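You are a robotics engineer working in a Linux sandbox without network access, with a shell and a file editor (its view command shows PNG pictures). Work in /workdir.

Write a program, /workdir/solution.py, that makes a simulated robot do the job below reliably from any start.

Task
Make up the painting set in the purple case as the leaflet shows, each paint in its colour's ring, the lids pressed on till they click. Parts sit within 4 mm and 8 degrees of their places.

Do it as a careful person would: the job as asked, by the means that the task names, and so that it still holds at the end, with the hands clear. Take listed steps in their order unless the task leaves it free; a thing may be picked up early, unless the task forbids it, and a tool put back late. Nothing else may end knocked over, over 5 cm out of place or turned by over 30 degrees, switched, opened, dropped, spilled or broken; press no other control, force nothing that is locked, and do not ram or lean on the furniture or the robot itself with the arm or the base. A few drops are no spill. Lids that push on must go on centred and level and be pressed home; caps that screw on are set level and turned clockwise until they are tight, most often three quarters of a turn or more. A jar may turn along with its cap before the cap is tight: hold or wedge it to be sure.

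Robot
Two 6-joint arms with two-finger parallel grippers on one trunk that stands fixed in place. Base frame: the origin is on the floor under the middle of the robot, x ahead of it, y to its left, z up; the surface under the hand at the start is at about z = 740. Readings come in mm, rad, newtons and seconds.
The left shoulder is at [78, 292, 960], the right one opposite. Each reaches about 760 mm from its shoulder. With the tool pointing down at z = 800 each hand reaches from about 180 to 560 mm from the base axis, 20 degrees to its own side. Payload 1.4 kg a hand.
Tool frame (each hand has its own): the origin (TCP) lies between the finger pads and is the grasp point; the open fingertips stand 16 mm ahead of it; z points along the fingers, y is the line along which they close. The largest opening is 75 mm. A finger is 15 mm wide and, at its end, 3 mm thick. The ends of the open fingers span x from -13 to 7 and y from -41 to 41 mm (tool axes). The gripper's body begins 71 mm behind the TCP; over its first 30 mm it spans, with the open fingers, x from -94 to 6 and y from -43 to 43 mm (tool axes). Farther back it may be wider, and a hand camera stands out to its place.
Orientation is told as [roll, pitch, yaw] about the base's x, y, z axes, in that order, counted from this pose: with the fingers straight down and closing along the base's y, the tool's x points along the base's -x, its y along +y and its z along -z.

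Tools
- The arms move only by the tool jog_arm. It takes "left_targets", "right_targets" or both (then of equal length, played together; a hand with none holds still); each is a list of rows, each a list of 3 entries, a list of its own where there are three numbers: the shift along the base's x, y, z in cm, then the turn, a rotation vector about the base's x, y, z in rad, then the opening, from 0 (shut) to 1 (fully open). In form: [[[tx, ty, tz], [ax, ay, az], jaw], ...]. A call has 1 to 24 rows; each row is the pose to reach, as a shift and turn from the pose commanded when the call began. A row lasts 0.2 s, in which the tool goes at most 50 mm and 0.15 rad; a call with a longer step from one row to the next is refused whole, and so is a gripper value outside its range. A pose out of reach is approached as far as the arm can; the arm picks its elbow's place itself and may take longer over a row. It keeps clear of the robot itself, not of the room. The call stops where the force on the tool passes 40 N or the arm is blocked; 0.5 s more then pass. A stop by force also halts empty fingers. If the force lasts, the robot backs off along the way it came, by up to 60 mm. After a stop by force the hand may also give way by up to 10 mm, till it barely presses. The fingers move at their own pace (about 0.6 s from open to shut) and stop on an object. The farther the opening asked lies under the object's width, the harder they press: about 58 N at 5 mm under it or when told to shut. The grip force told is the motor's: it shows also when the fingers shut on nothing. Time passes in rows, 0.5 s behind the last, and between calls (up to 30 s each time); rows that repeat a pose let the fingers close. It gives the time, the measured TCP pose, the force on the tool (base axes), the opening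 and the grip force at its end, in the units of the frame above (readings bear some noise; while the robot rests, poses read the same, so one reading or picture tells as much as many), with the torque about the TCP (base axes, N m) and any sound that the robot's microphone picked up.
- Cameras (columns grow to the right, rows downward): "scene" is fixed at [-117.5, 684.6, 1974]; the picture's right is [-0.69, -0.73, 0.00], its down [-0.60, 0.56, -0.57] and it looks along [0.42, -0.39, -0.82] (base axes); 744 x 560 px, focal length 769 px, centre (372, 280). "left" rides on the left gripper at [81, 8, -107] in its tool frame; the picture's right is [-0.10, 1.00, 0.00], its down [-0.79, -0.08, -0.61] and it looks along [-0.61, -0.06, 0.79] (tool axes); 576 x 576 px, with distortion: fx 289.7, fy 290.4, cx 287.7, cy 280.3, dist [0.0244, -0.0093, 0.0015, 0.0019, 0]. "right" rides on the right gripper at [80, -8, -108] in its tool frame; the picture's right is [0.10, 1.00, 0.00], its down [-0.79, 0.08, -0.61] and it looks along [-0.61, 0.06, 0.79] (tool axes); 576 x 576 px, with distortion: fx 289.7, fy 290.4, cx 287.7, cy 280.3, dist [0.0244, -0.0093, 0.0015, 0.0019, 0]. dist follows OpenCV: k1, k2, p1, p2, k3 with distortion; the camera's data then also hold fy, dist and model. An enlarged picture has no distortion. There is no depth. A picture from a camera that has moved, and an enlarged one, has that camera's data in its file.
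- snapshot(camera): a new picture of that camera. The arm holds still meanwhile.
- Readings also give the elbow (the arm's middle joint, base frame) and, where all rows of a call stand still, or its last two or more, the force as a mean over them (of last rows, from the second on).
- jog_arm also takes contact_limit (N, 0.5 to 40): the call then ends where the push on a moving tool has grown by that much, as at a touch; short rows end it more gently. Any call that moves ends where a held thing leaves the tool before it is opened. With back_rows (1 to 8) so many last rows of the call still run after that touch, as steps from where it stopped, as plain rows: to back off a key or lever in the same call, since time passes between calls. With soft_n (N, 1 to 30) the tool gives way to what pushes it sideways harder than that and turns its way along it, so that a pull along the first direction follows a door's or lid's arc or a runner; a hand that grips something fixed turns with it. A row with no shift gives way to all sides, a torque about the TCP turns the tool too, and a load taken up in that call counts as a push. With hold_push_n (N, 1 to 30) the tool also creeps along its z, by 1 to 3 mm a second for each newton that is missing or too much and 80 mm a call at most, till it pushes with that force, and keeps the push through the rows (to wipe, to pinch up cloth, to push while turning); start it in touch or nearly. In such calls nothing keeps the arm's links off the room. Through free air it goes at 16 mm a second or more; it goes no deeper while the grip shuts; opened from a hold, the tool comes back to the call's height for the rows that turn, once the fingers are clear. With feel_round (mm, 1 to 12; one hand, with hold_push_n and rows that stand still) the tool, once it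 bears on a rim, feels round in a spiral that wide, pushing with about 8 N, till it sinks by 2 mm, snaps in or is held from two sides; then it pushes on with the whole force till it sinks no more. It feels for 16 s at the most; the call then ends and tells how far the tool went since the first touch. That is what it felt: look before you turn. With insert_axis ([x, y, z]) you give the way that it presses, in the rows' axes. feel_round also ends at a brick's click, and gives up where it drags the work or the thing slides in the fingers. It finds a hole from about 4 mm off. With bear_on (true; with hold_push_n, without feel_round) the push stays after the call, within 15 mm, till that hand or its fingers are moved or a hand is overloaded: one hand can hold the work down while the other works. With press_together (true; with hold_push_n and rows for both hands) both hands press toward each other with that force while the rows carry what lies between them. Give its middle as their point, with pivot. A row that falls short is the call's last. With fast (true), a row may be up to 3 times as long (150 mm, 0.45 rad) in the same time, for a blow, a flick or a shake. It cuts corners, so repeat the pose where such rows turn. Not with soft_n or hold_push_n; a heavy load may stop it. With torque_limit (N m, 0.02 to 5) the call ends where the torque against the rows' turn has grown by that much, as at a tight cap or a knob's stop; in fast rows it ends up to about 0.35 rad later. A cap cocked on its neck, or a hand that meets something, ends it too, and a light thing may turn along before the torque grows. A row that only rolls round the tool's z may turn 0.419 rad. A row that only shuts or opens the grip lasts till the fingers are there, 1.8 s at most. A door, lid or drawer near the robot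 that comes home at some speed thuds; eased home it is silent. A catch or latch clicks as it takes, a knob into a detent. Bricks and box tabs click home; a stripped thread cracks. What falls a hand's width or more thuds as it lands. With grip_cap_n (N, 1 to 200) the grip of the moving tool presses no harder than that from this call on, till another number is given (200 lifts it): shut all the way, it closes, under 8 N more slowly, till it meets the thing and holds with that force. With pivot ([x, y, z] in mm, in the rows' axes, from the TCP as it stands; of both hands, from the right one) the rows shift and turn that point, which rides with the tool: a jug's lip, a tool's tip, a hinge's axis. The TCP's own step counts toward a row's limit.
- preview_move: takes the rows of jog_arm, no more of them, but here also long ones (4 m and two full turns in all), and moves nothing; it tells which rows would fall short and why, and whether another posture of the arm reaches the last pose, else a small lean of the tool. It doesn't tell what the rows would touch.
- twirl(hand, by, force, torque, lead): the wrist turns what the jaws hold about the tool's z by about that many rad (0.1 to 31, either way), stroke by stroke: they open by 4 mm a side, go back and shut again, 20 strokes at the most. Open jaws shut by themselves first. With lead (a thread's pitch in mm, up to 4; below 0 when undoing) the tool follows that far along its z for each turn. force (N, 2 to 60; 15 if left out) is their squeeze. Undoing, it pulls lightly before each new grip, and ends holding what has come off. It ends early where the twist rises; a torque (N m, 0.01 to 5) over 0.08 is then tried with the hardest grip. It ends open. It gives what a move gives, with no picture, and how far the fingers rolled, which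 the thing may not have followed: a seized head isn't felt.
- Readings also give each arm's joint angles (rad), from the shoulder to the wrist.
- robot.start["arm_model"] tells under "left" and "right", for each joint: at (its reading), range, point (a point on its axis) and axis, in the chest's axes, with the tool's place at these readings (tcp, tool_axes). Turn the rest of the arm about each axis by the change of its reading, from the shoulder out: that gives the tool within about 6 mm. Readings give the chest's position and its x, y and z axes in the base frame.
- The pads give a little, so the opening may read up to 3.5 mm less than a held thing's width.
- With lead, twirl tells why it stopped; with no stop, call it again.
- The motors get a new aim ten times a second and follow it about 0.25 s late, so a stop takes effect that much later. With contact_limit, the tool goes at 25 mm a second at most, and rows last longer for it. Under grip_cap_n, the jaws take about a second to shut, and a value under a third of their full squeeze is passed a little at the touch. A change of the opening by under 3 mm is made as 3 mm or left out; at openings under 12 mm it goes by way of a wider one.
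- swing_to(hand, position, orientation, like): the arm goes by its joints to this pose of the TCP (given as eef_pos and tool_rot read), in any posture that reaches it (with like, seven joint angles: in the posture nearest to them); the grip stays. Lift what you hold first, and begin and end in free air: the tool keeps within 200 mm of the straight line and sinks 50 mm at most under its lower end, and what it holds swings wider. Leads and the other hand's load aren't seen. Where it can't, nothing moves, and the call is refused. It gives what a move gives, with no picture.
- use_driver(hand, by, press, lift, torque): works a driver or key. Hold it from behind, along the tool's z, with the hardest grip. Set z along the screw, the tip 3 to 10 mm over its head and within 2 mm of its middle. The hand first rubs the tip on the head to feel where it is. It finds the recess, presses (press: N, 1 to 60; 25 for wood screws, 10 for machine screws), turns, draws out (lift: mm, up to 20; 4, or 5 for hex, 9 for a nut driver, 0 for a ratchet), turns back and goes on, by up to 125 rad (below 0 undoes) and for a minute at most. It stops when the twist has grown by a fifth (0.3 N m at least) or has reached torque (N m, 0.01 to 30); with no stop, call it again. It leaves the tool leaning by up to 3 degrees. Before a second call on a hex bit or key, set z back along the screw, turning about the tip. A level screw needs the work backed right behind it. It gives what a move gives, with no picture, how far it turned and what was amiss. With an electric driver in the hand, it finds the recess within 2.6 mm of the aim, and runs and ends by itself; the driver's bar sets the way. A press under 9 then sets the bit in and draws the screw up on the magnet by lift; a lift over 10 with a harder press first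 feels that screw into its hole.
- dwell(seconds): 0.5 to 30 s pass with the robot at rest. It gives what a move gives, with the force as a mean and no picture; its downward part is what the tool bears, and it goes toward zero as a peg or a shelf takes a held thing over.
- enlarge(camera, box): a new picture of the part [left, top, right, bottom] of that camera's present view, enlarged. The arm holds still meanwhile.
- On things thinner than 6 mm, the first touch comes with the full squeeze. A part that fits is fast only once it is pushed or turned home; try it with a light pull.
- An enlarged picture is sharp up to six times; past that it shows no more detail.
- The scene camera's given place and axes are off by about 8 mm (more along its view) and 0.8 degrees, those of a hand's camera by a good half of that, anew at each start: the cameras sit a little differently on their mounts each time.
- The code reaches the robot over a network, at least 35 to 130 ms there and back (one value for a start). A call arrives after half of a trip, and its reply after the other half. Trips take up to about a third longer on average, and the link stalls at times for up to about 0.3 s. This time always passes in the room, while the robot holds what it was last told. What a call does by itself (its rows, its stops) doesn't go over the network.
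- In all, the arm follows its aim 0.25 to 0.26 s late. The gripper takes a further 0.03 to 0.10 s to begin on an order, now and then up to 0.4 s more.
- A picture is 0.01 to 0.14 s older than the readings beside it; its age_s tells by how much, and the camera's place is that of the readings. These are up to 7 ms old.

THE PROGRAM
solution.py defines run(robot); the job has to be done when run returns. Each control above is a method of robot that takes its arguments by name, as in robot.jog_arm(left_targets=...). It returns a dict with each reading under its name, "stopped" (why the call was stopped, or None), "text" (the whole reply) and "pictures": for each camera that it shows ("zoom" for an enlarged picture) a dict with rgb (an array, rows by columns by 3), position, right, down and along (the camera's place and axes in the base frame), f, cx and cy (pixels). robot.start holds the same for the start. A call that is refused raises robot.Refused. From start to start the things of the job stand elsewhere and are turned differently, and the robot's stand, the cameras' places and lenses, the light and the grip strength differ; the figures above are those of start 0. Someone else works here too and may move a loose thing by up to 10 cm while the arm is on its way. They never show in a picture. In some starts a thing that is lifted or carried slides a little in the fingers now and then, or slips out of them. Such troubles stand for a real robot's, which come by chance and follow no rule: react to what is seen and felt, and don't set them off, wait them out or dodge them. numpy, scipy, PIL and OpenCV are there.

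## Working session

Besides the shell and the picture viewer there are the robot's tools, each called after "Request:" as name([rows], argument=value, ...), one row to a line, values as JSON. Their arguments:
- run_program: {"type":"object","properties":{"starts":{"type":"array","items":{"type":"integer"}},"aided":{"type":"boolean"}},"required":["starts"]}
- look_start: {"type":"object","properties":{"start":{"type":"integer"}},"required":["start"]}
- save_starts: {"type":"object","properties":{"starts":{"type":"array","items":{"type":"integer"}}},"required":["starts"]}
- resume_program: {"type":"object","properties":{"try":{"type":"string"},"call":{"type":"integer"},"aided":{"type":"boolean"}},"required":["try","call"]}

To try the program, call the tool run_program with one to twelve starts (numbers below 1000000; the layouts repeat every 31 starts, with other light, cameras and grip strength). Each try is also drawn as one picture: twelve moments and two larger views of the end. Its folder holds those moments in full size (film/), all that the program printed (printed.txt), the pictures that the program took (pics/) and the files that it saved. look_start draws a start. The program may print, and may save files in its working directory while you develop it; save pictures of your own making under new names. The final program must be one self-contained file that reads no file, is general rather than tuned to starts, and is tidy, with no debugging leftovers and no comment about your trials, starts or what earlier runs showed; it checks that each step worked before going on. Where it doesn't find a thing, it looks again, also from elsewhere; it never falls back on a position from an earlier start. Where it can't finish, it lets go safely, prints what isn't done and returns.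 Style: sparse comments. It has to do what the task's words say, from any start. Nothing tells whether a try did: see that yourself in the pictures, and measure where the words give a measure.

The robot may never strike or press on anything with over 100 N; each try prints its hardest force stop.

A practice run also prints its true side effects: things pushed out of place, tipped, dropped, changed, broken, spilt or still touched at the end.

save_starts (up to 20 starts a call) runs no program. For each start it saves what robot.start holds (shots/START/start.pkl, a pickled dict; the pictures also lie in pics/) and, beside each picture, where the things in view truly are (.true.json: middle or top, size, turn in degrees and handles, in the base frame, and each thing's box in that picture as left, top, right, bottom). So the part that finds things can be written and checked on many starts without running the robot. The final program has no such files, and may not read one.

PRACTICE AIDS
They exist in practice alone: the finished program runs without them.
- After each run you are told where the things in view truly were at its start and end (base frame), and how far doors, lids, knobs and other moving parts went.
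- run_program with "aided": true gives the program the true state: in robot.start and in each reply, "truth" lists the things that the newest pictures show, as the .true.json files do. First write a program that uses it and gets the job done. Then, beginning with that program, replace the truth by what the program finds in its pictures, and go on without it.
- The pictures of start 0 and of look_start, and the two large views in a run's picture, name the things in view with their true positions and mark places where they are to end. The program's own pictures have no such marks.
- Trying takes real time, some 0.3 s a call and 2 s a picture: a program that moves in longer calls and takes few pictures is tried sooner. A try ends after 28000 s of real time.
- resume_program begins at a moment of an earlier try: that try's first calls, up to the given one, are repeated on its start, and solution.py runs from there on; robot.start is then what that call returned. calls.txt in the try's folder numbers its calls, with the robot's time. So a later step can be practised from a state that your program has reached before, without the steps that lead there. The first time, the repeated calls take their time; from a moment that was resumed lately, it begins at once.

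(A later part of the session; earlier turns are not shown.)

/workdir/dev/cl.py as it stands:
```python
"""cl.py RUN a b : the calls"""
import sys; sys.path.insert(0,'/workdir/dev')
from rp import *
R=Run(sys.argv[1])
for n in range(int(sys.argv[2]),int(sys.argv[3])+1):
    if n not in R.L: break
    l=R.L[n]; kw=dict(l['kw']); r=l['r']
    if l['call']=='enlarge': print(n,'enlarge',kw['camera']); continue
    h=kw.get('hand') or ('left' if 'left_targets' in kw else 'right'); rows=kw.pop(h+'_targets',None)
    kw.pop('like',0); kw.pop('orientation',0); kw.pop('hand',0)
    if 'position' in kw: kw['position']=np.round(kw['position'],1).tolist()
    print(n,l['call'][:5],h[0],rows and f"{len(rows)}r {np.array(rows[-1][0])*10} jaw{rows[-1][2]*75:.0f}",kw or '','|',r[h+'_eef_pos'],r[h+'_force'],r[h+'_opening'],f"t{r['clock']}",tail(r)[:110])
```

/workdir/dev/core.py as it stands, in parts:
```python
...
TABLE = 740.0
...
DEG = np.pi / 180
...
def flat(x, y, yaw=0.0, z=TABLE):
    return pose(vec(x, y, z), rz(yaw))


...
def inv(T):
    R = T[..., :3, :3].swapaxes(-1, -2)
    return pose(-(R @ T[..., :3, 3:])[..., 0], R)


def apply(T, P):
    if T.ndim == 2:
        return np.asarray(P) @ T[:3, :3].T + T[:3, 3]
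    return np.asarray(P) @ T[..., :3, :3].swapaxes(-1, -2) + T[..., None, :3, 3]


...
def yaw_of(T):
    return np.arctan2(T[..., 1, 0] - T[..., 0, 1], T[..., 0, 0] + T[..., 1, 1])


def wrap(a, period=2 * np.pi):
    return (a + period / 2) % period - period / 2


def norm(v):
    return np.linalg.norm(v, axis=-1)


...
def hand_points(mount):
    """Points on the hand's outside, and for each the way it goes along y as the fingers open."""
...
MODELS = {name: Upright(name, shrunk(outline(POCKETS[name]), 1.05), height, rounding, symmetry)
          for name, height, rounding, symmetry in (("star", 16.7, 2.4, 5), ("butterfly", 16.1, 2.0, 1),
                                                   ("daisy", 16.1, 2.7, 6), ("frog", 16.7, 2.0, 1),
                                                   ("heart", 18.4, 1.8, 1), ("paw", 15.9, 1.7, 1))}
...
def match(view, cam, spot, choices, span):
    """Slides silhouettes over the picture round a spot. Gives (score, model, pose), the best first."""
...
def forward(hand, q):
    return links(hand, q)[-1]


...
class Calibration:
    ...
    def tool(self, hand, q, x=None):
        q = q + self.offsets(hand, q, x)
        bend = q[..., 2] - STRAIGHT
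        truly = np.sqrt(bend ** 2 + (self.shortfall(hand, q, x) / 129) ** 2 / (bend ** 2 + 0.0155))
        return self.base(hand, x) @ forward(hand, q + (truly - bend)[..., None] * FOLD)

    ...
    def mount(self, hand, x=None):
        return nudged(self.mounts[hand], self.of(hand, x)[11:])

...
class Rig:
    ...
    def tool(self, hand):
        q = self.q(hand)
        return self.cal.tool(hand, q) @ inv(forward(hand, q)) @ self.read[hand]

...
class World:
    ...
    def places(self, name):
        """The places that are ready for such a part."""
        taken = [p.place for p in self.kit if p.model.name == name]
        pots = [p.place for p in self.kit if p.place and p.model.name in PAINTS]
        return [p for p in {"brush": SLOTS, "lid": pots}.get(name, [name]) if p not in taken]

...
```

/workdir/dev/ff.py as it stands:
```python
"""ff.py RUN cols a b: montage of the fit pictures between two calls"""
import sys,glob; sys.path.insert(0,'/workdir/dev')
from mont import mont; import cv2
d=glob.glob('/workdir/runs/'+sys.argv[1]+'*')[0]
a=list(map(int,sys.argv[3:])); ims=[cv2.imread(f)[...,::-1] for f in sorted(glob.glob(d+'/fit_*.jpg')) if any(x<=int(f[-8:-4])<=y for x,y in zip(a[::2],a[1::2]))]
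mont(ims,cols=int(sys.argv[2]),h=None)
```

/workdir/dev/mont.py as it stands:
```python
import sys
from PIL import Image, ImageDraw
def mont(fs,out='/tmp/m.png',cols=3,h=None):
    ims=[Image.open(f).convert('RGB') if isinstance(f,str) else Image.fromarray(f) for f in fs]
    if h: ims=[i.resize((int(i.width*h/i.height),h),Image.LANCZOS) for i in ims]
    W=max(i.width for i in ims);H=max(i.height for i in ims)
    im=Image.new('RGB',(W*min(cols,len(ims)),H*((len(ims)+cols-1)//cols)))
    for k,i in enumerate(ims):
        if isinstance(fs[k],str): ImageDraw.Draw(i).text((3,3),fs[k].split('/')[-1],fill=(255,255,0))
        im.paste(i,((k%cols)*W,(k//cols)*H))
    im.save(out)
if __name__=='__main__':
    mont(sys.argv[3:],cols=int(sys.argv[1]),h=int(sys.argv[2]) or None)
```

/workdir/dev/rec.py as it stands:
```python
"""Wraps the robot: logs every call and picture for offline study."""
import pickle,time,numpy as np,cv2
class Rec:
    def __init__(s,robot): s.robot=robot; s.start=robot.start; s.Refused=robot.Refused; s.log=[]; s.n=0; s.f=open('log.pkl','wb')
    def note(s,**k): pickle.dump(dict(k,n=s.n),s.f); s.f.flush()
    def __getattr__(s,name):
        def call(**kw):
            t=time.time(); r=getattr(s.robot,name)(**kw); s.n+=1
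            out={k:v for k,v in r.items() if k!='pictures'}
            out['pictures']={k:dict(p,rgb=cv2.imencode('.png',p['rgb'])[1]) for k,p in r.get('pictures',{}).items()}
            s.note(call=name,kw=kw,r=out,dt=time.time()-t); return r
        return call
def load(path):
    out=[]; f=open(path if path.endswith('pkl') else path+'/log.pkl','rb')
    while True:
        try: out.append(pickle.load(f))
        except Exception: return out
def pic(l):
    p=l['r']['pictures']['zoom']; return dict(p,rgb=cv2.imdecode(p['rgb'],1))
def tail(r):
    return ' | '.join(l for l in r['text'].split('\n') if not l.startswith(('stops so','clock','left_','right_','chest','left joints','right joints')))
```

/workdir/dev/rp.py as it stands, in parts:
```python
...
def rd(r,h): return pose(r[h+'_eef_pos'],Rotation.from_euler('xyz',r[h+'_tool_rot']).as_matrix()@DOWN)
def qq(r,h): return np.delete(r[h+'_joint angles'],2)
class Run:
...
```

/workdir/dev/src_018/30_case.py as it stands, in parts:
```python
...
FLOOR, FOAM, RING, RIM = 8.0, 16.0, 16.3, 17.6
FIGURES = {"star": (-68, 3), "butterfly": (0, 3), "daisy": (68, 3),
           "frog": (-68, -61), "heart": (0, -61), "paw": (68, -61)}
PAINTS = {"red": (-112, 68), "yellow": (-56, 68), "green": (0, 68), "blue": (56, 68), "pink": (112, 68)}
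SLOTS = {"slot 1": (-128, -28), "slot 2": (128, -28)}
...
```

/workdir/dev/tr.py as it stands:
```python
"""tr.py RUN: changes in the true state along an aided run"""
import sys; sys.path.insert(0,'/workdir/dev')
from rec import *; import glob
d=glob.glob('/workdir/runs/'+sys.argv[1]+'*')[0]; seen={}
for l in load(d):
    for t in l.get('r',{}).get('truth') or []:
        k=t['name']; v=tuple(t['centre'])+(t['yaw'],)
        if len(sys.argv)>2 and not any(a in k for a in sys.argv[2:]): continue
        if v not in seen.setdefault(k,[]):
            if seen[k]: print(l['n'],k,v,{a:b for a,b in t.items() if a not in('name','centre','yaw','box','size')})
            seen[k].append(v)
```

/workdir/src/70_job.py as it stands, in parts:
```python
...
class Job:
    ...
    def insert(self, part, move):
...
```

View /tmp/m.png

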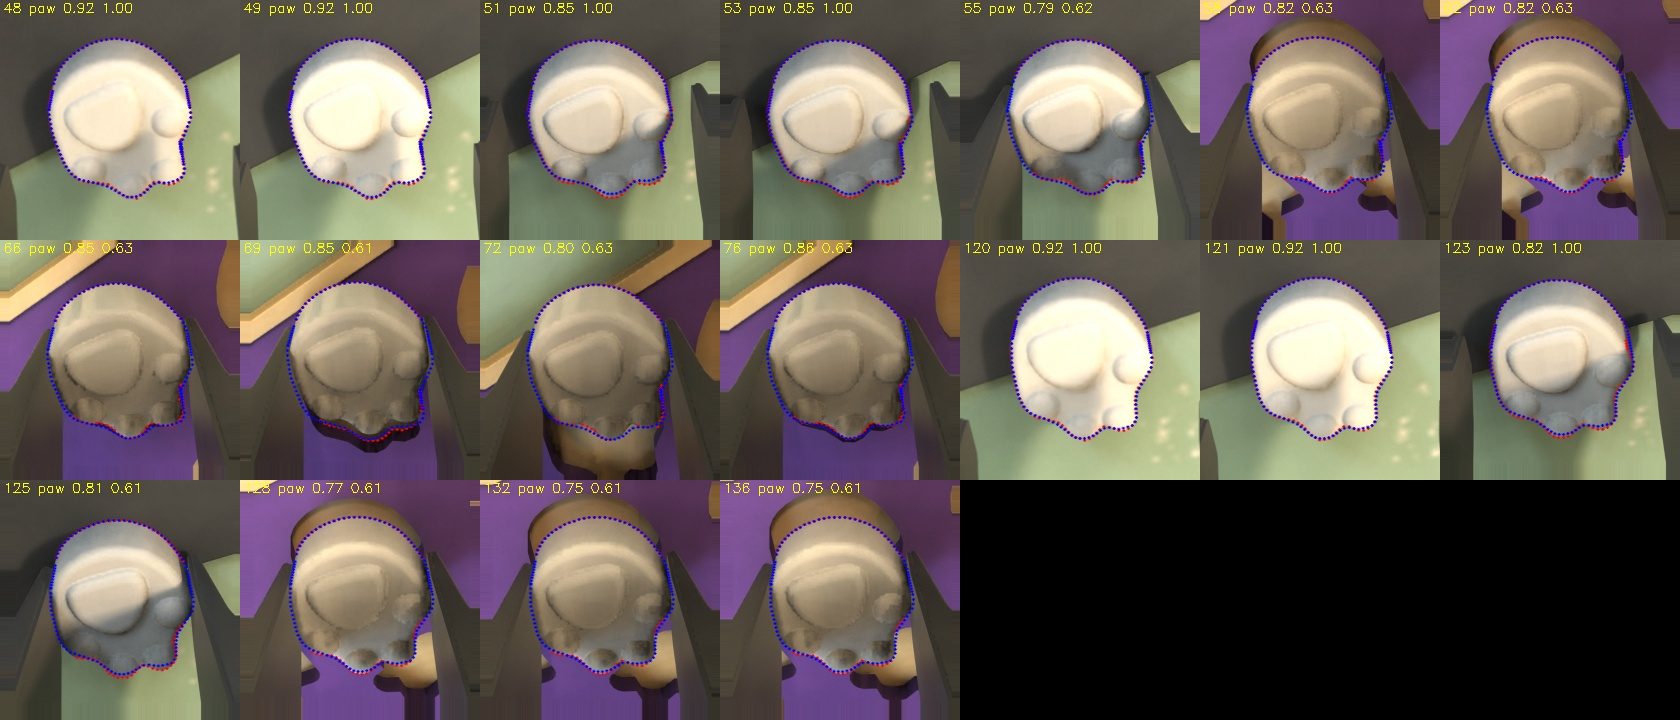

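```bash
cd /workdir && cat > dev/ed.py <<'E'
"""ed.py RUN [names]: for each edge-in, truth against estimate in the case's frame"""
import sys,re; sys.path.insert(0,'/workdir/dev')
from rp import *
R=Run(sys.argv[1])
def truth(n,key):
    return [t for t in R.L[n]['r'].get('truth') or [] if key in t['name']]
def lastcase(n):
    while not truth(n,'case'): n-=1
    t=truth(n,'case')[0]; return flat(*t['centre'][:2],t['yaw']*DEG)
for l in open(R.d+'/notes.txt'):
    m=re.match(r'\[(\d+)\] EDGE (\w+).* u \[(.*?)\] end \[(.*?)\]',l)
    if not m or (len(sys.argv)>2 and m[2] not in sys.argv[2:]): continue
    n,name=int(m[1]),m[2]; f=[f for f in R.fits if f['n']<=n and f['name']==name][-1]
    kw=R.L[n]['kw']; h='left' if 'left_targets' in kw else 'right'
    cal=R.cal(n); q=qq(R.L[n]['r'],h); tool=cal.tool(h,q)@inv(forward(h,q))@rd(R.L[n]['r'],h)
    held=inv(f['cam']@inv(cal.mount(h)))@f['pose']; P,side=hand_points(cal.mount(h))
    tips=apply(inv(held),P[side!=0]+side[side!=0,None]*[0,R.L[n]['r'][h+'_opening']/2,0])[:,2].min()
    est=tool@held
    ts=truth(n,name); 
    if not ts: print(n,name,'no truth'); continue
    t=min(ts,key=lambda t:norm(np.array(t['centre'][:2])-est[:2,3])); C=lastcase(n)
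    loc=apply(inv(C),t['centre']); places={**FIGURES,**PAINTS,**SLOTS}; k=min(places,key=lambda k:norm(loc[:2]-places[k]))
    d=C[:2,:2]@(loc[:2]-places[k])
    print(n,name,h[0],f"tilt{np.arccos(-tool[2,2])/DEG:.0f} tips{tips:.1f} u[{m[3]}] est[{m[4]}] true",d,t['foot_top_z'][0]-TABLE-FOAM,'tilt',t['tilt'],'yaw',round(float(wrap(t['yaw']-yaw_of(C)/DEG,360/max(MODELS[name].symmetry,1)))) if name in FIGURES else '', 'F',R.L[n]['r'][h+'_force'])
E
python3 dev/ed.py 021_start9; grep -n "FOAM\b.*=\|^FIGURES\|^PAINTS\|^SLOTS" -A1 src/30_case.py | head -20
```

```text
60 paw l tilt3 tips1.3 u[-0.8  0.6] est[-1.2  0.6 -0.6] true [0.8 0.3] -1.0 tilt 2 yaw 0 F [-4.3, 2.8, 2.2]
64 paw l tilt2 tips1.2 u[-0.8  0.6] est[-1.1  1.  -0.2] true [0.8 1.3] -1.0 tilt 2 yaw 0 F [-4.5, 3.4, 4.1]
74 paw l tilt5 tips0.8 u[ 0.8 -0.6] est[-6.7  4.3  0.8] true [-6.2  6.3] -2.0 tilt 5 yaw 0 F [2.6, -2.1, 1.9]
84 paw l tilt5 tips0.8 u[ 0.8 -0.6] est[-7.6  6.   0. ] true [-7.2  7.3] -3.0 tilt 5 yaw 0 F [2.5, -2.6, 1.7]
94 paw l tilt4 tips0.8 u[ 0.8 -0.6] est[-7.5  3.9  0.2] true [-7.2  5.3] -2.0 tilt 4 yaw 0 F [3.1, -2.1, 3.0]
104 paw l tilt7 tips-2.5 u[ 0.8 -0.6] est[-6.   3.5  3.7] true [-4.2  4.3] -4.0 tilt 7 yaw 1 F [6.6, -5.4, 2.0]
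130 paw l tilt2 tips3.6 u[-0.9  0.4] est[-0.8  1.2 -2.9] true [0.8 0.3] -2.0 tilt 1 yaw 1 F [-4.7, 3.7, 2.4]
134 paw l tilt2 tips3.4 u[-0.9  0.4] est[-1.1  1.5 -2.6] true [-0.2  0.3] -2.0 tilt 1 yaw 0 F [-4.3, 2.5, 2.6]
138 paw l tilt2 tips3.1 u[-0.9  0.4] est[-0.7  2.2 -2.4] true [0.8 0.3] -2.0 tilt 2 yaw 1 F [-8.6, 7.0, 3.8]
142 paw l tilt2 tips3.0 u[-0.9  0.4] est[-0.2  1.8 -2.3] true [0.8 0.3] -2.0 tilt 1 yaw 0 F [-3.4, 1.9, 3.0]
146 paw l tilt2 tips3.0 u[-0.9  0.4] est[-1.3  0.7 -2.5] true [-0.2  0.3] -2.0 tilt 2 yaw 1 F [-3.5, 3.1, 2.3]
150 paw l tilt3 tips3.2 u[-0.9  0.4] est[-1.1  1.3 -2.3] true [-0.2 -0.7] -2.0 tilt 2 yaw 0 F [-5.3, 4.5, 2.2]
154 paw l tilt3 tips2.1 u[-0.9  0.4] est[-1.6  1.8 -1.7] true [0.8 0.3] -3.0 tilt 3 yaw 0 F [-4.0, 4.1, 1.7]
179 paw l tilt2 tips1.7 u[-0.9  0.4] est[-0.4  1.8 -1.4] true [0.8 0.3] -2.0 tilt 2 yaw 0 F [-9.7, 6.5, 4.2]
183 paw l tilt3 tips1.6 u[-0.9  0.4] est[-0.5  1.5 -1. ] true [0.8 0.3] -2.0 tilt 2 yaw 0 F [-5.4, 3.6, 2.8]
187 paw l tilt2 tips2.4 u[-0.9  0.4] est[-0.2  1.4 -2. ] true [-0.2  0.3] -1.0 tilt 2 yaw 0 F [-4.6, 3.8, 2.3]
191 paw l tilt2 tips2.3 u[-0.9  0.4] est[ 0.2  2.3 -1.8] true [-0.2  1.3] -1.0 tilt 2 yaw 0 F [-4.2, 2.7, 3.3]
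195 paw l tilt2 tips2.3 u[-0.9  0.4] est[-0.5  1.2 -1.6] true [-1.2  0.3] -1.0 tilt 2 yaw 0 F [-2.7, 1.9, 3.7]
199 paw l tilt3 tips1.9 u[-0.9  0.4] est[-0.4  1.5 -1.4] true [-0.2  0.3] -1.0 tilt 2 yaw 0 F [-8.7, 6.2, 1.9]
203 paw l tilt2 tips1.4 u[-0.9  0.4] est[ 2.5  2.3 -0.1] true [2.8 2.3] 0.0 tilt 2 yaw 0 F [-3.9, 3.1, 2.4]
226 daisy l tilt24 tips5.1 u[-0.1 -1. ] est[ 0.7  1.8 -3.8] true [ 0.1 -1.1] -6.0 tilt 2 yaw 0 F [-3.0, 0.4, 1.1]
243 star l tilt1 tips5.0 u[-1.   0.1] est[-0.8  1.8 -4.1] true [ 1.9 -0.3] -4.0 tilt 1 yaw 0 F [-4.0, 1.2, 1.7]
261 heart l tilt40 tips2.0 u[-0.6 -0.8] est[ 0.5  1.2 -1.2] true [-0.3 -2.4] -2.0 tilt 1 yaw -1 F [-2.7, 1.4, 1.8]
265 heart l tilt40 tips2.1 u[-0.6 -0.8] est[ 0.2  0.7 -1.3] true [-0.3 -2.4] -2.0 tilt 0 yaw -1 F [-3.9, 2.5, 3.6]
269 heart l tilt40 tips2.0 u[-0.6 -0.8] est[-0.5 -0.1 -1.4] true [-1.3 -1.4] -2.0 tilt 0 yaw -1 F [-6.9, 2.7, 5.6]
273 heart l tilt40 tips2.1 u[-0.6 -0.8] est[ 0.5  1.2 -1.3] true [-1.3 -1.4] -2.0 tilt 1 yaw 0 F [-3.5, 0.9, 3.3]
277 heart l tilt40 tips2.1 u[-0.6 -0.8] est[-0.9  0.9 -1.2] true [-2.3 -1.4] -2.0 tilt 0 yaw 0 F [-3.9, 1.5, 3.7]
281 heart l tilt40 tips2.1 u[-0.6 -0.8] est[ 0.6  1.1 -1.3] true [-0.3 -2.4] -1.0 tilt 1 yaw 0 F [-5.9, 2.0, 4.2]
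285 heart l tilt40 tips2.1 u[-0.6 -0.8] est[-0.6  2.  -1.5] true [-2.3 -1.4] -2.0 tilt 0 yaw 0 F [-5.1, 1.3, 4.6]
311 heart l tilt40 tips6.1 u[-0.6 -0.8] est[-0.3  1.6 -5.2] true [-1.3 -2.4] -6.0 tilt 0 yaw -1 F [-3.3, 0.9, 1.4]
326 butterfly l tilt9 tips4.9 u[-0.7 -0.7] est[-0.4  2.  -4.1] true [-2.   0.3] -6.0 tilt 1 yaw 0 F [-7.7, 4.0, 2.7]
376 paw l tilt5 tips-0.2 u[ 0.8 -0.6] est[-6.8  5.   1.1] true [-6.2  7.3] -2.0 tilt 5 yaw -1 F [3.4, -2.2, 2.5]
401 paw l tilt3 tips2.7 u[-0.8  0.6] est[-1.4  0.6 -1.9] true [-0.2  1.3] -3.0 tilt 2 yaw -1 F [-6.1, 5.8, 2.9]
405 paw l tilt3 tips2.0 u[-0.8  0.6] est[-1.8  1.  -1.9] true [0.8 1.3] -3.0 tilt 3 yaw -1 F [-8.6, 6.9, 4.6]
409 paw l tilt3 tips2.1 u[-0.8  0.6] est[-1.5  0.7 -1.4] true [0.8 1.3] -3.0 tilt 3 yaw -1 F [-3.7, 4.1, 2.7]
413 paw l tilt3 tips2.2 u[-0.8  0.6] est[-0.8  0.3 -1. ] true [0.8 1.3] -3.0 tilt 3 yaw -1 F [7.3, -4.0, 3.3]
417 paw l tilt3 tips2.3 u[-0.8  0.6] est[-1.9  0.3 -1.7] true [-0.2  1.3] -3.0 tilt 3 yaw -1 F [-3.7, 3.2, 2.0]
421 paw l tilt4 tips2.4 u[-0.8  0.6] est[-1.   1.2 -1.9] true [-0.2  1.3] -3.0 tilt 3 yaw -1 F [-8.4, 6.5, 3.9]
425 paw l tilt3 tips2.5 u[-0.8  0.6] est[-1.1  1.7 -1.6] true [-0.2  1.3] -3.0 tilt 3 yaw -1 F [-6.0, 5.0, 1.7]
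450 paw l tilt3 tips4.3 u[-0.8  0.6] est[-1.6  0.7 -3.6] true [-0.2  1.3] -4.0 tilt 2 yaw -1 F [-4.1, 3.3, 2.1]
500 brush l tilt2 tips-3.9 u[-1.   0.1] est[-1.3  0.8 -5.3] true [0.5 1.8] -8.0 tilt 88 yaw  F [-3.7, 1.4, 2.9]
519 brush l tilt25 tips-3.1 u[-1.   0.1] est[-0.5  1.4 -3.2] true [-0.8  1.4] -5.0 tilt 88 yaw  F [-5.0, 2.2, 3.0]
543 yellow r tilt51 tips11.2 u[0.8 0.6] est[ 3.7  3.3 -0.6] true [2.5 1.4] -3.0 tilt 6 yaw  F [6.4, 6.8, -0.7]
547 yellow r tilt50 tips11.2 u[0.8 0.6] est[ 1.9  1.8 -3.1] true [ 0.5 -0.6] -4.0 tilt 6 yaw  F [-5.1, -4.2, 2.2]
554 yellow r tilt51 tips11.3 u[0.8 0.6] est[ 3.6  3.9 -1. ] true [2.5 1.4] -2.0 tilt 6 yaw  F [7.7, 7.3, -1.3]
558 yellow r tilt51 tips11.3 u[0.8 0.6] est[ 4.9  4.5 -1. ] true [3.5 2.4] -2.0 tilt 6 yaw  F [3.8, 3.7, 0.6]
565 yellow r tilt51 tips11.3 u[0.8 0.6] est[ 3.4  4.1 -0.5] true [2.5 1.4] -3.0 tilt 6 yaw  F [5.9, 5.1, 0.4]
569 yellow r tilt51 tips11.3 u[0.8 0.6] est[ 5.9  2.9 -0.4] true [4.5 0.4] -2.0 tilt 6 yaw  F [3.7, 3.6, 0.1]
573 yellow r tilt51 tips11.3 u[0.8 0.6] est[ 4.1  4.7 -1. ] true [3.5 1.4] -2.0 tilt 6 yaw  F [2.9, 2.6, 0.8]
601 yellow r tilt51 tips10.9 u[0.8 0.6] est[ 4.7  4.3 -0.9] true [3.5 1.4] -2.0 tilt 6 yaw  F [3.6, 3.0, 0.6]
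605 yellow r tilt50 tips11.0 u[0.8 0.6] est[ 4.4  4.3 -1. ] true [3.5 1.4] -2.0 tilt 6 yaw  F [3.3, 3.0, -0.3]
615 yellow r tilt50 tips11.0 u[0.8 0.6] est[ 4.3  3.3 -0.7] true [1.5 1.4] -2.0 tilt 5 yaw  F [6.0, 5.9, -0.2]
619 yellow r tilt50 tips11.0 u[0.8 0.6] est[ 5.   6.1 -1.1] true [3.5 3.4] -2.0 tilt 6 yaw  F [4.3, 2.1, 0.9]
623 yellow r tilt50 tips11.0 u[0.8 0.6] est[ 2.5  3.4 -1.7] true [1.5 0.4] -3.0 tilt 6 yaw  F [4.1, 2.3, -0.3]
627 yellow r tilt51 tips11.0 u[0.8 0.6] est[ 6.7  2.8 -0.7] true [5.5 1.4] -2.0 tilt 6 yaw  F [-4.0, -2.8, 1.4]
631 yellow r tilt50 tips11.0 u[0.8 0.6] est[ 4.5  5.6 -0.9] true [3.5 2.4] -2.0 tilt 6 yaw  F [3.8, 3.5, -0.7]
657 pink r tilt19 tips10.1 u[-1.  -0.1] est[ 0.4 -1.1 -7.7] true [0.2 1.5] -8.0 tilt 1 yaw  F [-3.5, -1.4, 1.1]
681 blue r tilt32 tips13.2 u[1.  0.2] est[ 3.2  1.9 -6.6] true [-1.7 -0.1] -5.0 tilt 5 yaw  F [4.2, 1.6, -0.1]
694 green r tilt34 tips10.4 u[0.8 0.6] est[ 0.8  1.6 -6.5] true [0.5 1.3] -8.0 tilt 1 yaw  F [3.2, 4.0, 0.7]
713 red l tilt1 tips10.0 u[-0.1  1. ] est[ 0.4  0.5 -8.9] true [-0.1  0.1] -8.0 tilt 1 yaw  F [-1.8, 1.3, 0.5]
734 yellow r tilt51 tips13.0 u[0.8 0.5] est[ 4.4  4.3 -0.6] true [3.7 3.7] -2.0 tilt 6 yaw  F [3.2, 3.1, 0.3]
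741 yellow r tilt51 tips13.1 u[0.8 0.6] est[ 3.9  4.  -2. ] true [1.7 2.7] -2.0 tilt 6 yaw  F [-3.0, -3.5, 0.5]
745 yellow r tilt51 tips13.1 u[0.8 0.6] est[ 4.3  4.8 -0.9] true [1.7 2.7] -3.0 tilt 6 yaw  F [2.5, 2.2, 1.1]
749 yellow r tilt50 tips13.1 u[0.8 0.6] est[ 4.   4.4 -1.2] true [1.7 2.7] -2.0 tilt 6 yaw  F [3.9, 1.7, 0.4]
753 yellow r tilt51 tips13.1 u[0.8 0.6] est[ 3.4  3.8 -1.4] true [0.7 2.7] -2.0 tilt 6 yaw  F [2.7, 1.6, 1.0]
763 yellow r tilt51 tips13.0 u[0.8 0.6] est[ 5.7  3.3 -0.1] true [3.7 2.7] -2.0 tilt 6 yaw  F [8.0, 6.1, -0.7]
767 yellow r tilt49 tips12.9 u[0.8 0.6] est[ 0.4  1.  -7.4] true [-0.3  0.7] -9.0 tilt 5 yaw  F [2.5, 2.8, -0.1]
823 lid r tilt19 tips2.7 u[-1.  -0.2] est[ 1.5 -0.7 -7.7] true [ -16.8 -153.5] -16.0 tilt 0 yaw  F [-4.6, -3.0, 0.7]
4:FLOOR, FOAM, RING, RIM = 8.0, 16.0, 16.3, 17.6
5:FIGURES = {"star": (-68, 3), "butterfly": (0, 3), "daisy": (68, 3),
6-           "frog": (-68, -61), "heart": (0, -61), "paw": (68, -61)}
7:PAINTS = {"red": (-112, 68), "yellow": (-56, 68), "green": (0, 68), "blue": (56, 68), "pink": (112, 68)}
8:SLOTS = {"slot 1": (-128, -28), "slot 2": (128, -28)}
9-COLOURS = {"red": (205, 50, 45), "yellow": (225, 185, 40), "green": (60, 155, 75), "blue": (60, 125, 195),
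```

```bash
cd /workdir && awk -F'[][]' '($2>=528 && $2<=548) || ($2>=670 && $2<=695)' runs/021_start9/notes.txt | grep -v "case\|sides" | cut -c1-170; python3 dev/tr.py 021_start9 yellow | awk '$1>=528 && $1<=548' | cut -c1-120; python3 dev/ff.py 021_start9 7 529 548 671 695
```

```text
[528] scan right lost ['frog']
[528] PLAN yellow [ 514.5 -352.3] right 45.00 yellow 3.61
[530] lying yellow [ 3.2  1.9 -1.3] 736.97 0.98 0.98 1.00
[531] lying yellow [-0. -0. -0.] 736.96 0.98 0.98 1.00
[531] PLAN yellow [ 517.7 -350.4] right 45.00 yellow 1.61
[533] lying yellow [ 0.5 -0.3  0. ] 736.97 0.82 0.82 1.00
[533] around [ 1.4 -0.8  1.5] -0.82 [ 0.  -0.4 -0.3] miss [ 0.9 -0.5  1.5] [ 0.5 -0.2  0.8]
[534] gripped 29.00 29.96 20.40
[535] in hand [ 0.7  0.5 -0.4] [-0.6  4.4 -0. ] 0.84 0.68
[538] in hand [ 0.   0.1 -0. ] [-0.1 -0.1  0. ] 0.81 0.67
[541] in hand [-0.  -0.2  0. ] [ 0.1  0.1 -0. ] 0.81 0.66
[543] EDGE yellow off [0.5 2.7 4.1] [ 0.6 -0.4  0.2] miss [0.8 0.8 1.9] u [0.8 0.6] end [ 3.7  3.3 -0.6] [ 0.8 -0.7  0.1]
[545] in hand [-0.  -0.1 -0. ] [-0.  0.  0.] 0.82 0.66
[547] EDGE yellow off [0.1 1.8 3.2] [ 0.6 -0.  -0. ] miss [0.2 0.7 1.4] u [0.8 0.6] end [ 1.9  1.8 -3.1] [ 0.3 -0.5  0. ]
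[670] PLAN blue [ 445.4 -177.3] right 27.00 blue 0.47
[672] lying blue [ 1.1  1.8 -1.8] 737.99 0.97 0.97 1.00
[673] lying blue [ 0. -0. -0.] 737.97 0.98 0.98 1.00
[673] PLAN blue [ 446.5 -175.5] right 27.00 blue -1.53
[675] lying blue [0.6 0.3 0. ] 738.02 0.82 0.83 1.00
[675] around [ 1.1 -0.1  0.7] -0.09 [-0.  -0.2  0.1] miss [ 0.5 -0.4  0.7] [0.7 0.1 0.4]
[676] gripped 29.00 29.96 22.10
[677] in hand [ 1.7  0.2 -1.8] [-0.6  4.6  0. ] 0.85 0.63
[679] in hand [ 1.7  0.6 -0.9] [ 0.3 -0.5 -0. ] 0.79 0.67
[681] EDGE blue off [-0.3  0.9  4. ] [-0.7 -0.6 -0.1] miss [0.9 0.8 1.6] u [1.  0.2] end [ 3.2  1.9 -6.6] [ 0.3 -0.5 -0.1]
[683] seated blue [-0.7 -0.8  0. ] [-0.8  1.5 -0. ] 0.73 1.00
[683] PLAN green [ 538.5 -144.3] right 34.00 green 1.18
[685] lying green [ 1.1  1.9 -2.9] 737.98 0.94 0.94 1.00
[686] lying green [ 0.1  0.  -0. ] 737.95 0.96 0.96 1.00
[686] PLAN green [ 539.8 -142.4] right 34.00 green -0.82
[688] lying green [ 0.9  0.  -0.2] 737.80 0.79 0.79 1.00
[688] around [1.9 0.6 0.4] 0.63 [ 0.  -0.3 -0.1] miss [0.9 0.6 0.6] [ 0.6 -0.6  1.1]
[689] gripped 29.00 29.96 20.50
[690] in hand [ 1.4  0.2 -1.2] [-0.9  4.8 -0. ] 0.83 0.65
[692] in hand [-0.9 -0.8  2.3] [ 3.  -2.9 -0.1] 0.87 0.63
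[694] EDGE green off [ 2.7  1.4 -1.7] [-3.1  2.9  0.1] miss [ 0.4  0.2 -0. ] u [0.8 0.6] end [ 0.8  1.6 -6.5] [ 0.2 -0.1 -0. ]
534 yellow paint pot (518.0, -358.0, 755.0, 176.0) {'tilt': 0, 'foot_top_z': [740.0, 770.0]}
536 yellow paint pot (562.0, 116.0, 787.0, -150.0) {'tilt': 4, 'foot_top_z': [771.0, 803.0]}
537 yellow paint pot (558.0, 118.0, 778.0, -150.0) {'tilt': 4, 'foot_top_z': [762.0, 794.0]}
540 yellow paint pot (557.0, 119.0, 781.0, -150.0) {'tilt': 4, 'foot_top_z': [765.0, 798.0]}
543 yellow paint pot (561.0, 125.0, 770.0, -149.0) {'tilt': 6, 'foot_top_z': [753.0, 787.0]}
544 yellow paint pot (557.0, 120.0, 782.0, -149.0) {'tilt': 4, 'foot_top_z': [766.0, 798.0]}
547 yellow paint pot (559.0, 123.0, 769.0, -149.0) {'tilt': 6, 'foot_top_z': [752.0, 786.0]}
548 yellow paint pot (556.0, 119.0, 779.0, -149.0) {'tilt': 4, 'foot_top_z': [763.0, 795.0]}
```

View /tmp/m.png

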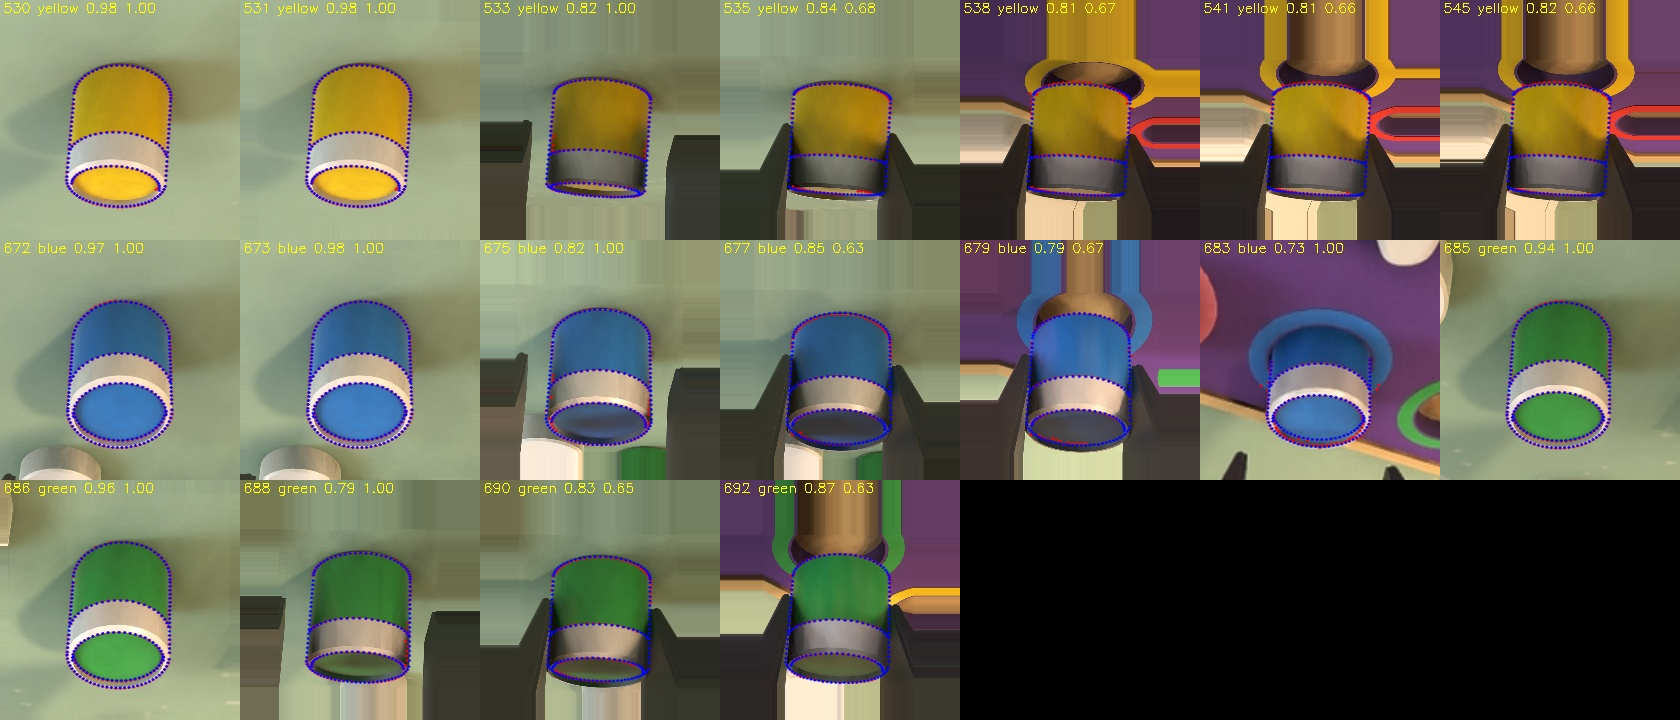

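```bash
cd /workdir && cat > dev/pk.py <<'E'
"""pk.py RUN...: heights round each pick"""
import sys,re; sys.path.insert(0,'/workdir/dev')
from rp import *
for name in sys.argv[1:]:
  R=Run(name); print(name)
  for l in open(R.d+'/notes.txt'):
    m=re.match(r'\[(\d+)\] gripped',l)
    if not m: continue
    n=int(m[1]); f=[f for f in R.fits if f['n']<=n][-1]; g=[f for f in R.fits if f['n']>n][0]; hov=[x for x in R.fits if x['n']<f['n']-1 and x['name']==f['name']][-1]
    kw=R.L[n]['kw']; h='left' if 'left_targets' in kw else 'right'; cal=R.cal(n); P,side=hand_points(cal.mount(h))
    def tool(k): q=qq(R.L[k]['r'],h); return cal.tool(h,q)@inv(forward(h,q))@rd(R.L[k]['r'],h)
    low=lambda k:apply(tool(k),P[side!=0])[:,2].min()
    ts=[t for t in R.L[n]['r'].get('truth') or [] if f['name'] in t['name']]
    t=min(ts,key=lambda t:norm(np.array(t['centre'][:2])-f['pose'][:2,3])) if ts else {}
    print(n,f['name'],h[0],f"tilt{np.arccos(-tool(n)[2,2])/DEG:.0f}",'tips',np.array([low(k) for k in (n-2,n-1,n)])-740,'xy move',(tool(n)-tool(n-1))[:2,3],'part z hover/low/hand',np.array([x['pose'][2,3] for x in (hov,f,g)])-740,'hand tilt',round(np.arccos(min(g['pose'][2,2],1))/DEG,1),'true',t.get('foot_top_z',[0])[0]-740,t.get('tilt'))
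E
python3 dev/pk.py 021_start9 021_start1 021_start2
```

```text
021_start9
54 paw l tilt0 tips [7.8 7.8 4.4] xy move [-0.8 -0.7] part z hover/low/hand [1.  1.5 3.3] hand tilt 1.7 true 3.0 0
124 paw l tilt1 tips [8.4 8.4 6.2] xy move [-1.3 -0.8] part z hover/low/hand [2.2 2.1 1.8] hand tilt 0.2 true 3.0 0
173 paw l tilt1 tips [9.2 9.2 6.5] xy move [-1.1 -0.2] part z hover/low/hand [2.  1.9 3.3] hand tilt 0.4 true 5.0 0
220 daisy l tilt19 tips [12.4 12.4 10.8] xy move [-0.3  0.6] part z hover/low/hand [3.9 3.7 4.5] hand tilt 5.1 true 0.0 7
237 star l tilt0 tips [8.9 8.9 8.1] xy move [-0.  -0.7] part z hover/low/hand [3.2 3.3 3.2] hand tilt 0.5 true 3.0 0
255 heart l tilt40 tips [6.5 6.5 3.1] xy move [-0.2 -0.4] part z hover/low/hand [0.6 0.4 0.4] hand tilt 0.5 true 0.0 0
305 heart l tilt40 tips [9.1 9.1 7.4] xy move [0.5 0.3] part z hover/low/hand [1.1 0.5 0.9] hand tilt 0.1 true 0.0 0
320 butterfly l tilt10 tips [7.3 7.3 6.7] xy move [-0.6  0.7] part z hover/low/hand [0.6 0.4 1.1] hand tilt 0.7 true 0.0 1
370 paw l tilt0 tips [6.5 6.5 4. ] xy move [ 0.  -0.6] part z hover/low/hand [0.5 1.2 2.6] hand tilt 0.6 true 3.0 0
395 paw l tilt0 tips [8.  8.  5.5] xy move [ 0.4 -0.3] part z hover/low/hand [2.1 1.5 3.4] hand tilt 2.0 true 3.0 0
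444 paw l tilt0 tips [10.7 10.7  6.7] xy move [-0.6 -0.4] part z hover/low/hand [2.1 1.5 3.2] hand tilt 1.7 true 3.0 0
494 brush l tilt24 tips [9.5 9.5 8.8] xy move [-0.9  0.4] part z hover/low/hand [8.9 9.  9.3] hand tilt 0.5 true 12.0 90
513 brush l tilt12 tips [9.4 9.4 8.7] xy move [-0.7 -0.3] part z hover/low/hand [8.7 8.8 9. ] hand tilt 0.9 true 12.0 90
534 yellow r tilt45 tips [8.3 8.3 7.5] xy move [-0.1 -0.3] part z hover/low/hand [-3.  -3.  -4.6] hand tilt 4.5 true 0.0 0
595 yellow r tilt44 tips [7.9 7.9 7. ] xy move [0.2 0.4] part z hover/low/hand [-3.6 -3.7 -4.7] hand tilt 4.9 true 0.0 0
652 pink r tilt19 tips [11.2 11.2  9.3] xy move [-0.3 -0.7] part z hover/low/hand [-0.9 -1.  -0.7] hand tilt 0.3 true 0.0 0
665 red r tilt0 tips [10.  10.   9.3] xy move [-0.3 -0.9] part z hover/low/hand [-2.5 -2.3 -2.3] hand tilt 0.6 true 0.0 0
676 blue r tilt27 tips [10.  10.   8.7] xy move [-0.5 -0.2] part z hover/low/hand [-2.  -2.  -4.5] hand tilt 4.7 true 0.0 0
689 green r tilt34 tips [10.2 10.2  8.6] xy move [-0.2  0.2] part z hover/low/hand [-2.  -2.2 -4.3] hand tilt 4.9 true 0.0 0
707 red l tilt0 tips [12.1 12.1  9.4] xy move [-0.6  0.2] part z hover/low/hand [-1.3 -1.1 -0.8] hand tilt 0.2 true 0.0 0
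728 yellow r tilt45 tips [8.  8.  7.6] xy move [0.7 0.4] part z hover/low/hand [-4.9 -4.9 -6. ] hand tilt 5.1 true 0.0 0
818 lid r tilt19 tips [2.4 2.4 0.9] xy move [-0.9 -1.1] part z hover/low/hand [-1.6 -1.6 -1.7] hand tilt 0.5 true 0.0 0
021_start1
49 heart l tilt45 tips [6.6 6.6 5.5] xy move [-0.3  0. ] part z hover/low/hand [ 0.2  0.3 -0.1] hand tilt 0.6 true 0.0 0
64 frog l tilt0 tips [7.  7.  5.4] xy move [-0.9  0.6] part z hover/low/hand [-0.9 -0.9 -1.2] hand tilt 0.5 true 0.0 0
78 paw l tilt34 tips [8.5 8.5 7.7] xy move [-1.1 -0.1] part z hover/low/hand [1.  1.7 1.3] hand tilt 3.2 true -1.0 4
118 paw l tilt34 tips [8.8 8.8 7.3] xy move [-1.7  0.3] part z hover/low/hand [1.1 0.2 1.4] hand tilt 4.0 true -1.0 4
169 paw l tilt34 tips [7.9 7.9 6.7] xy move [-1.2 -0.4] part z hover/low/hand [0.6 1.  1.1] hand tilt 3.6 true -1.0 5
203 butterfly l tilt34 tips [8.9 8.9 4.8] xy move [-0.7 -0.4] part z hover/low/hand [0.5 0.8 0.7] hand tilt 1.5 true 0.0 0
218 star l tilt0 tips [11.2 11.2 10.9] xy move [-0.2  0.1] part z hover/low/hand [2.6 2.9 2.7] hand tilt 0.7 true 3.0 0
232 daisy l tilt27 tips [6.6 6.6 6.6] xy move [-0.5  0.3] part z hover/low/hand [0.4 0.1 0.2] hand tilt 1.1 true 0.0 0
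249 paw l tilt34 tips [9.3 9.3 8.5] xy move [-0.2  0.3] part z hover/low/hand [2.  2.1 1.7] hand tilt 2.3 true -1.0 4
269 brush l tilt1 tips [10.7 10.7  9.2] xy move [-1.9 -0.2] part z hover/low/hand [ 9.1  9.1 10.4] hand tilt 1.8 true 12.0 90
285 brush l tilt27 tips [12.6 12.6 11.8] xy move [-1.2  0.5] part z hover/low/hand [11.9 11.  11.7] hand tilt 1.0 true 12.0 90
317 green l tilt27 tips [13.4 13.4 12.1] xy move [-0.2  0.1] part z hover/low/hand [-0.6 -0.9 -1.3] hand tilt 0.1 true 0.0 0
336 red r tilt0 tips [11.1 11.1 10.4] xy move [0.5 0.6] part z hover/low/hand [-0.2 -0.2  0.4] hand tilt 0.4 true 0.0 0
351 blue r tilt40 tips [10.8 10.8 11. ] xy move [1.5 0.3] part z hover/low/hand [-1.4 -1.2 -2.2] hand tilt 4.4 true 0.0 0
367 pink r tilt0 tips [11.1 11.1  8.3] xy move [ 0.  -0.4] part z hover/low/hand [-1.1 -0.8 -0.7] hand tilt 0.3 true 0.0 0
378 yellow r tilt19 tips [10.5 10.5  8.6] xy move [-1.1  0.6] part z hover/low/hand [-1.1 -1.2 -1.3] hand tilt 0.2 true 0.0 0
395 pink l tilt27 tips [11.1 11.1  9. ] xy move [-0.9  1.8] part z hover/low/hand [-1.2 -1.3 -0.9] hand tilt 0.4 true 0.0 0
409 lid l tilt0 tips [2.5 2.5 1.7] xy move [-0.   0.9] part z hover/low/hand [-0.6 -1.7 -0.9] hand tilt 0.4 true 0.0 0
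021_start2
72 frog l tilt0 tips [5.1 5.1 3.2] xy move [0.2 0.2] part z hover/low/hand [-1.4 -1.5 -1.3] hand tilt 1.4 true 0.0 0
87 star l tilt0 tips [6.3 6.3 4.6] xy move [-0.9 -0.1] part z hover/low/hand [-1.1 -0.7 -1.6] hand tilt 0.4 true 0.0 0
105 paw l tilt19 tips [9.3 9.3 8.4] xy move [0.4 0.9] part z hover/low/hand [1.9 1.6 2.3] hand tilt 0.7 true 3.0 0
119 daisy l tilt27 tips [11.  11.   9.1] xy move [-1.5  0.4] part z hover/low/hand [3.7 3.1 3.3] hand tilt 0.1 true 3.0 0
133 heart l tilt0 tips [6.4 6.4 5.1] xy move [-1.   0.6] part z hover/low/hand [-0.7 -0.9 -0.3] hand tilt 0.3 true 0.0 0
173 brush l tilt0 tips [14.6 14.6 14.1] xy move [-0.3 -0.1] part z hover/low/hand [13.7 11.9 11.6] hand tilt 1.4 true 12.0 90
187 brush l tilt27 tips [15.  15.  13.7] xy move [-0.9  0.4] part z hover/low/hand [13.1 12.3 11. ] hand tilt 1.6 true 12.0 90
204 yellow r tilt33 tips [10.  10.   5.7] xy move [-0.9 -0.2] part z hover/low/hand [-0.7 -0.2 -2.8] hand tilt 4.3 true 0.0 0
220 green r tilt26 tips [11.8 11.8  8.9] xy move [-0.9  0.3] part z hover/low/hand [-1.1 -1.9 -1.3] hand tilt 0.2 true 0.0 0
233 pink r tilt19 tips [10.9 10.9 10.3] xy move [-0.6  0. ] part z hover/low/hand [-0.8 -0.9 -1. ] hand tilt 0.2 true 0.0 0
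246 red r tilt40 tips [10.5 10.5 10.3] xy move [0.4 0.4] part z hover/low/hand [-1.5 -1.8 -3.4] hand tilt 4.9 true 0.0 0
270 blue r tilt19 tips [11.  11.   8.9] xy move [-0.6 -0.7] part z hover/low/hand [-1.4 -1.5 -1.4] hand tilt 0.5 true 0.0 0
283 lid r tilt45 tips [ 0.1  0.1 -1.2] xy move [0.7 0. ] part z hover/low/hand [-2.7 -3.  -2.7] hand tilt 0.1 true 0.0 0
305 lid r tilt45 tips [-0.4 -0.4 -1.1] xy move [ 0.3 -1.2] part z hover/low/hand [-3.  -2.6 -2.7] hand tilt 0.8 true 0.0 0
327 lid r tilt19 tips [ 0.9  0.9 -0.1] xy move [ 0.1 -0. ] part z hover/low/hand [-1.8 -2.  -2.2] hand tilt 0.3 true 0.0 0
```

```bash
cd /workdir && python3 dev/cl.py 021_start9 40 47 | cut -c1-220; head -30 runs/021_start9/notes.txt | tail -16 | cut -c1-200; echo; python3 dev/cl.py 021_start6 60 74 | cut -c1-220;  awk -F'[][]' '($2>=56 && $2<=76)' runs/021_start6/notes.txt | cut -c1-170; python3 dev/tr.py 021_start6 butterfly | head -5
```

```text
40 enlarge scene
41 swing l None {'position': [322.0, 294.4, 928.8]} | [323.6, 294.3, 930.9] [-1.4, 0.8, 0.0] 75.0 t70.8 
42 jog_a l 10r [-75.2 -85.  -15.9] jaw75  | [246.3, 210.4, 913.5] [1.0, 0.6, 0.2] 75.0 t73.3 
43 enlarge left
44 jog_a l 6r [75.2 85.  15.9] jaw75  | [321.0, 294.0, 928.5] [-3.6, -1.9, -2.3] 75.0 t75.9 
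45 jog_a l 6r [-1.1 -0.2 39.8] jaw75  | [320.8, 294.1, 966.8] [2.6, -1.8, 0.3] 75.0 t77.7 
46 swing l None {'position': [320.9, 294.1, 968.5]} | [320.9, 293.8, 966.8] [0.4, 0.7, -0.9] 75.0 t78.5 
47 jog_a l 17r [ 161.3  218.6 -165.8] jaw55  | [482.3, 513.7, 804.8] [8.7, 4.8, -0.9] 55.0 t82.9 
[40] scan scene lost ['star', 'daisy', 'frog', 'heart', 'paw', 'yellow', 'lid']
[40] scan scene lost ['star', 'daisy', 'paw', 'yellow', 'lid']
[40] scan scene lost ['yellow', 'lid']
[40] scan scene lost ['yellow']
[40] scan scene lost ['yellow']
[40] scan scene lost ['yellow']
[43] scan left lost ['yellow']
[43] seated yellow [0.5 0.3 0.1] [-0.3  2.2 -0. ] 0.23 1.00
[43] seek yellow []
[44] SETBACK yellow a move was refused: it found n
[46] PLAN paw [486.4 523.2] left 0.00 paw 0.00
[48] lying paw [ 0.7 -0.4  2.1] 742.11 0.92 0.92 1.00
[49] lying paw [0.2 0.3 0.3] 742.38 0.92 0.92 1.00
[49] PLAN paw [487.3 523.1] left 0.00 paw -2.00
[51] lying paw [-0.2  0.7 -1.4] 741.01 0.85 0.85 1.00
[51] around [ 0.5  1.5 -2.9] 0.39 [-0.1 -0.2  0.5] miss [ 0.6  0.8 -1.5] [0.6 0.4 1.6]

60 swing l None {'position': [37.9, 421.9, 1024.8]} | [37.8, 422.7, 1022.8] [1.1, -0.4, -2.2] 75.0 t132.6 
61 swing r None {'position': [319.7, -297.5, 928.6]} | [318.8, -298.8, 930.3] [0.5, -0.5, 0.6] 75.0 t134.5 
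62 jog_a r 10r [-84.9 -78.3 -11.4] jaw75  | [236.4, -376.6, 917.4] [2.4, 0.5, 0.9] 75.0 t137.1 
63 enlarge right
64 jog_a r 6r [84.9 78.3 11.4] jaw75  | [320.1, -300.6, 928.1] [-4.2, -1.1, -1.5] 75.0 t140.5 
65 jog_a r 6r [ 0.7 -3.  39.6] jaw75  | [320.3, -300.8, 964.6] [-3.0, -1.6, -3.1] 75.0 t142.4 
66 swing r None {'position': [320.4, -300.5, 968.1]} | [319.9, -300.8, 965.9] [-0.4, -0.7, -1.2] 75.0 t143.1 
67 jog_a r 14r [195.  301.5 -87.6] jaw75  | [514.4, -0.8, 882.2] [-0.9, -1.1, -0.3] 75.0 t146.6 
68 enlarge right
69 jog_a r 10r [-195.7 -298.4   48.1] jaw75  | [322.0, -297.0, 926.3] [4.2, 1.4, 0.3] 75.0 t152.8 
70 swing r None {'position': [37.9, -421.9, 1024.8]} | [37.5, -421.1, 1023.5] [1.7, 1.5, -2.1] 75.0 t154.8 
71 swing l None {'position': [318.6, 303.2, 932.2]} | [317.7, 304.2, 932.5] [-3.0, 0.7, -0.3] 75.0 t156.7 
72 jog_a l 23r [ 279.7 -231.6 -121.5] jaw67  | [600.8, 72.3, 816.8] [-1.2, 0.3, 0.8] 66.9 t161.9 
73 enlarge left
74 jog_a l 6r [ 3.   0.8 46.1] jaw75  | [601.2, 73.5, 851.5] [3.8, -0.8, -2.3] 75.0 t163.9 
[56] scan left lost ['yellow', 'lid']
[56] seated yellow [-3.3  1.4 -1.4] [-0.8  0.1 -0. ] 0.20 1.00
[56] seek yellow []
[58] scan left lost ['yellow', 'lid']
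[58] seated yellow [0. 0. 0.] [0. 0. 0.] 0.00 0.00
[58] seek yellow []
[63] scan right lost []
[63] PLAN butterfly [606.7  64.5] left 34.00 butterfly 2.75
[64] SETBACK butterfly a move was refused: it found n
[68] scan right lost []
[68] PLAN butterfly [605.2  67.3] left 34.00 butterfly 2.75
[73] SETBACK butterfly it is not where it was
72 chunky plaster butterfly (572.0, 19.0, 749.0, 150.0) {'tilt': 0, 'foot_top_z': [740.0, 759.0]}
```

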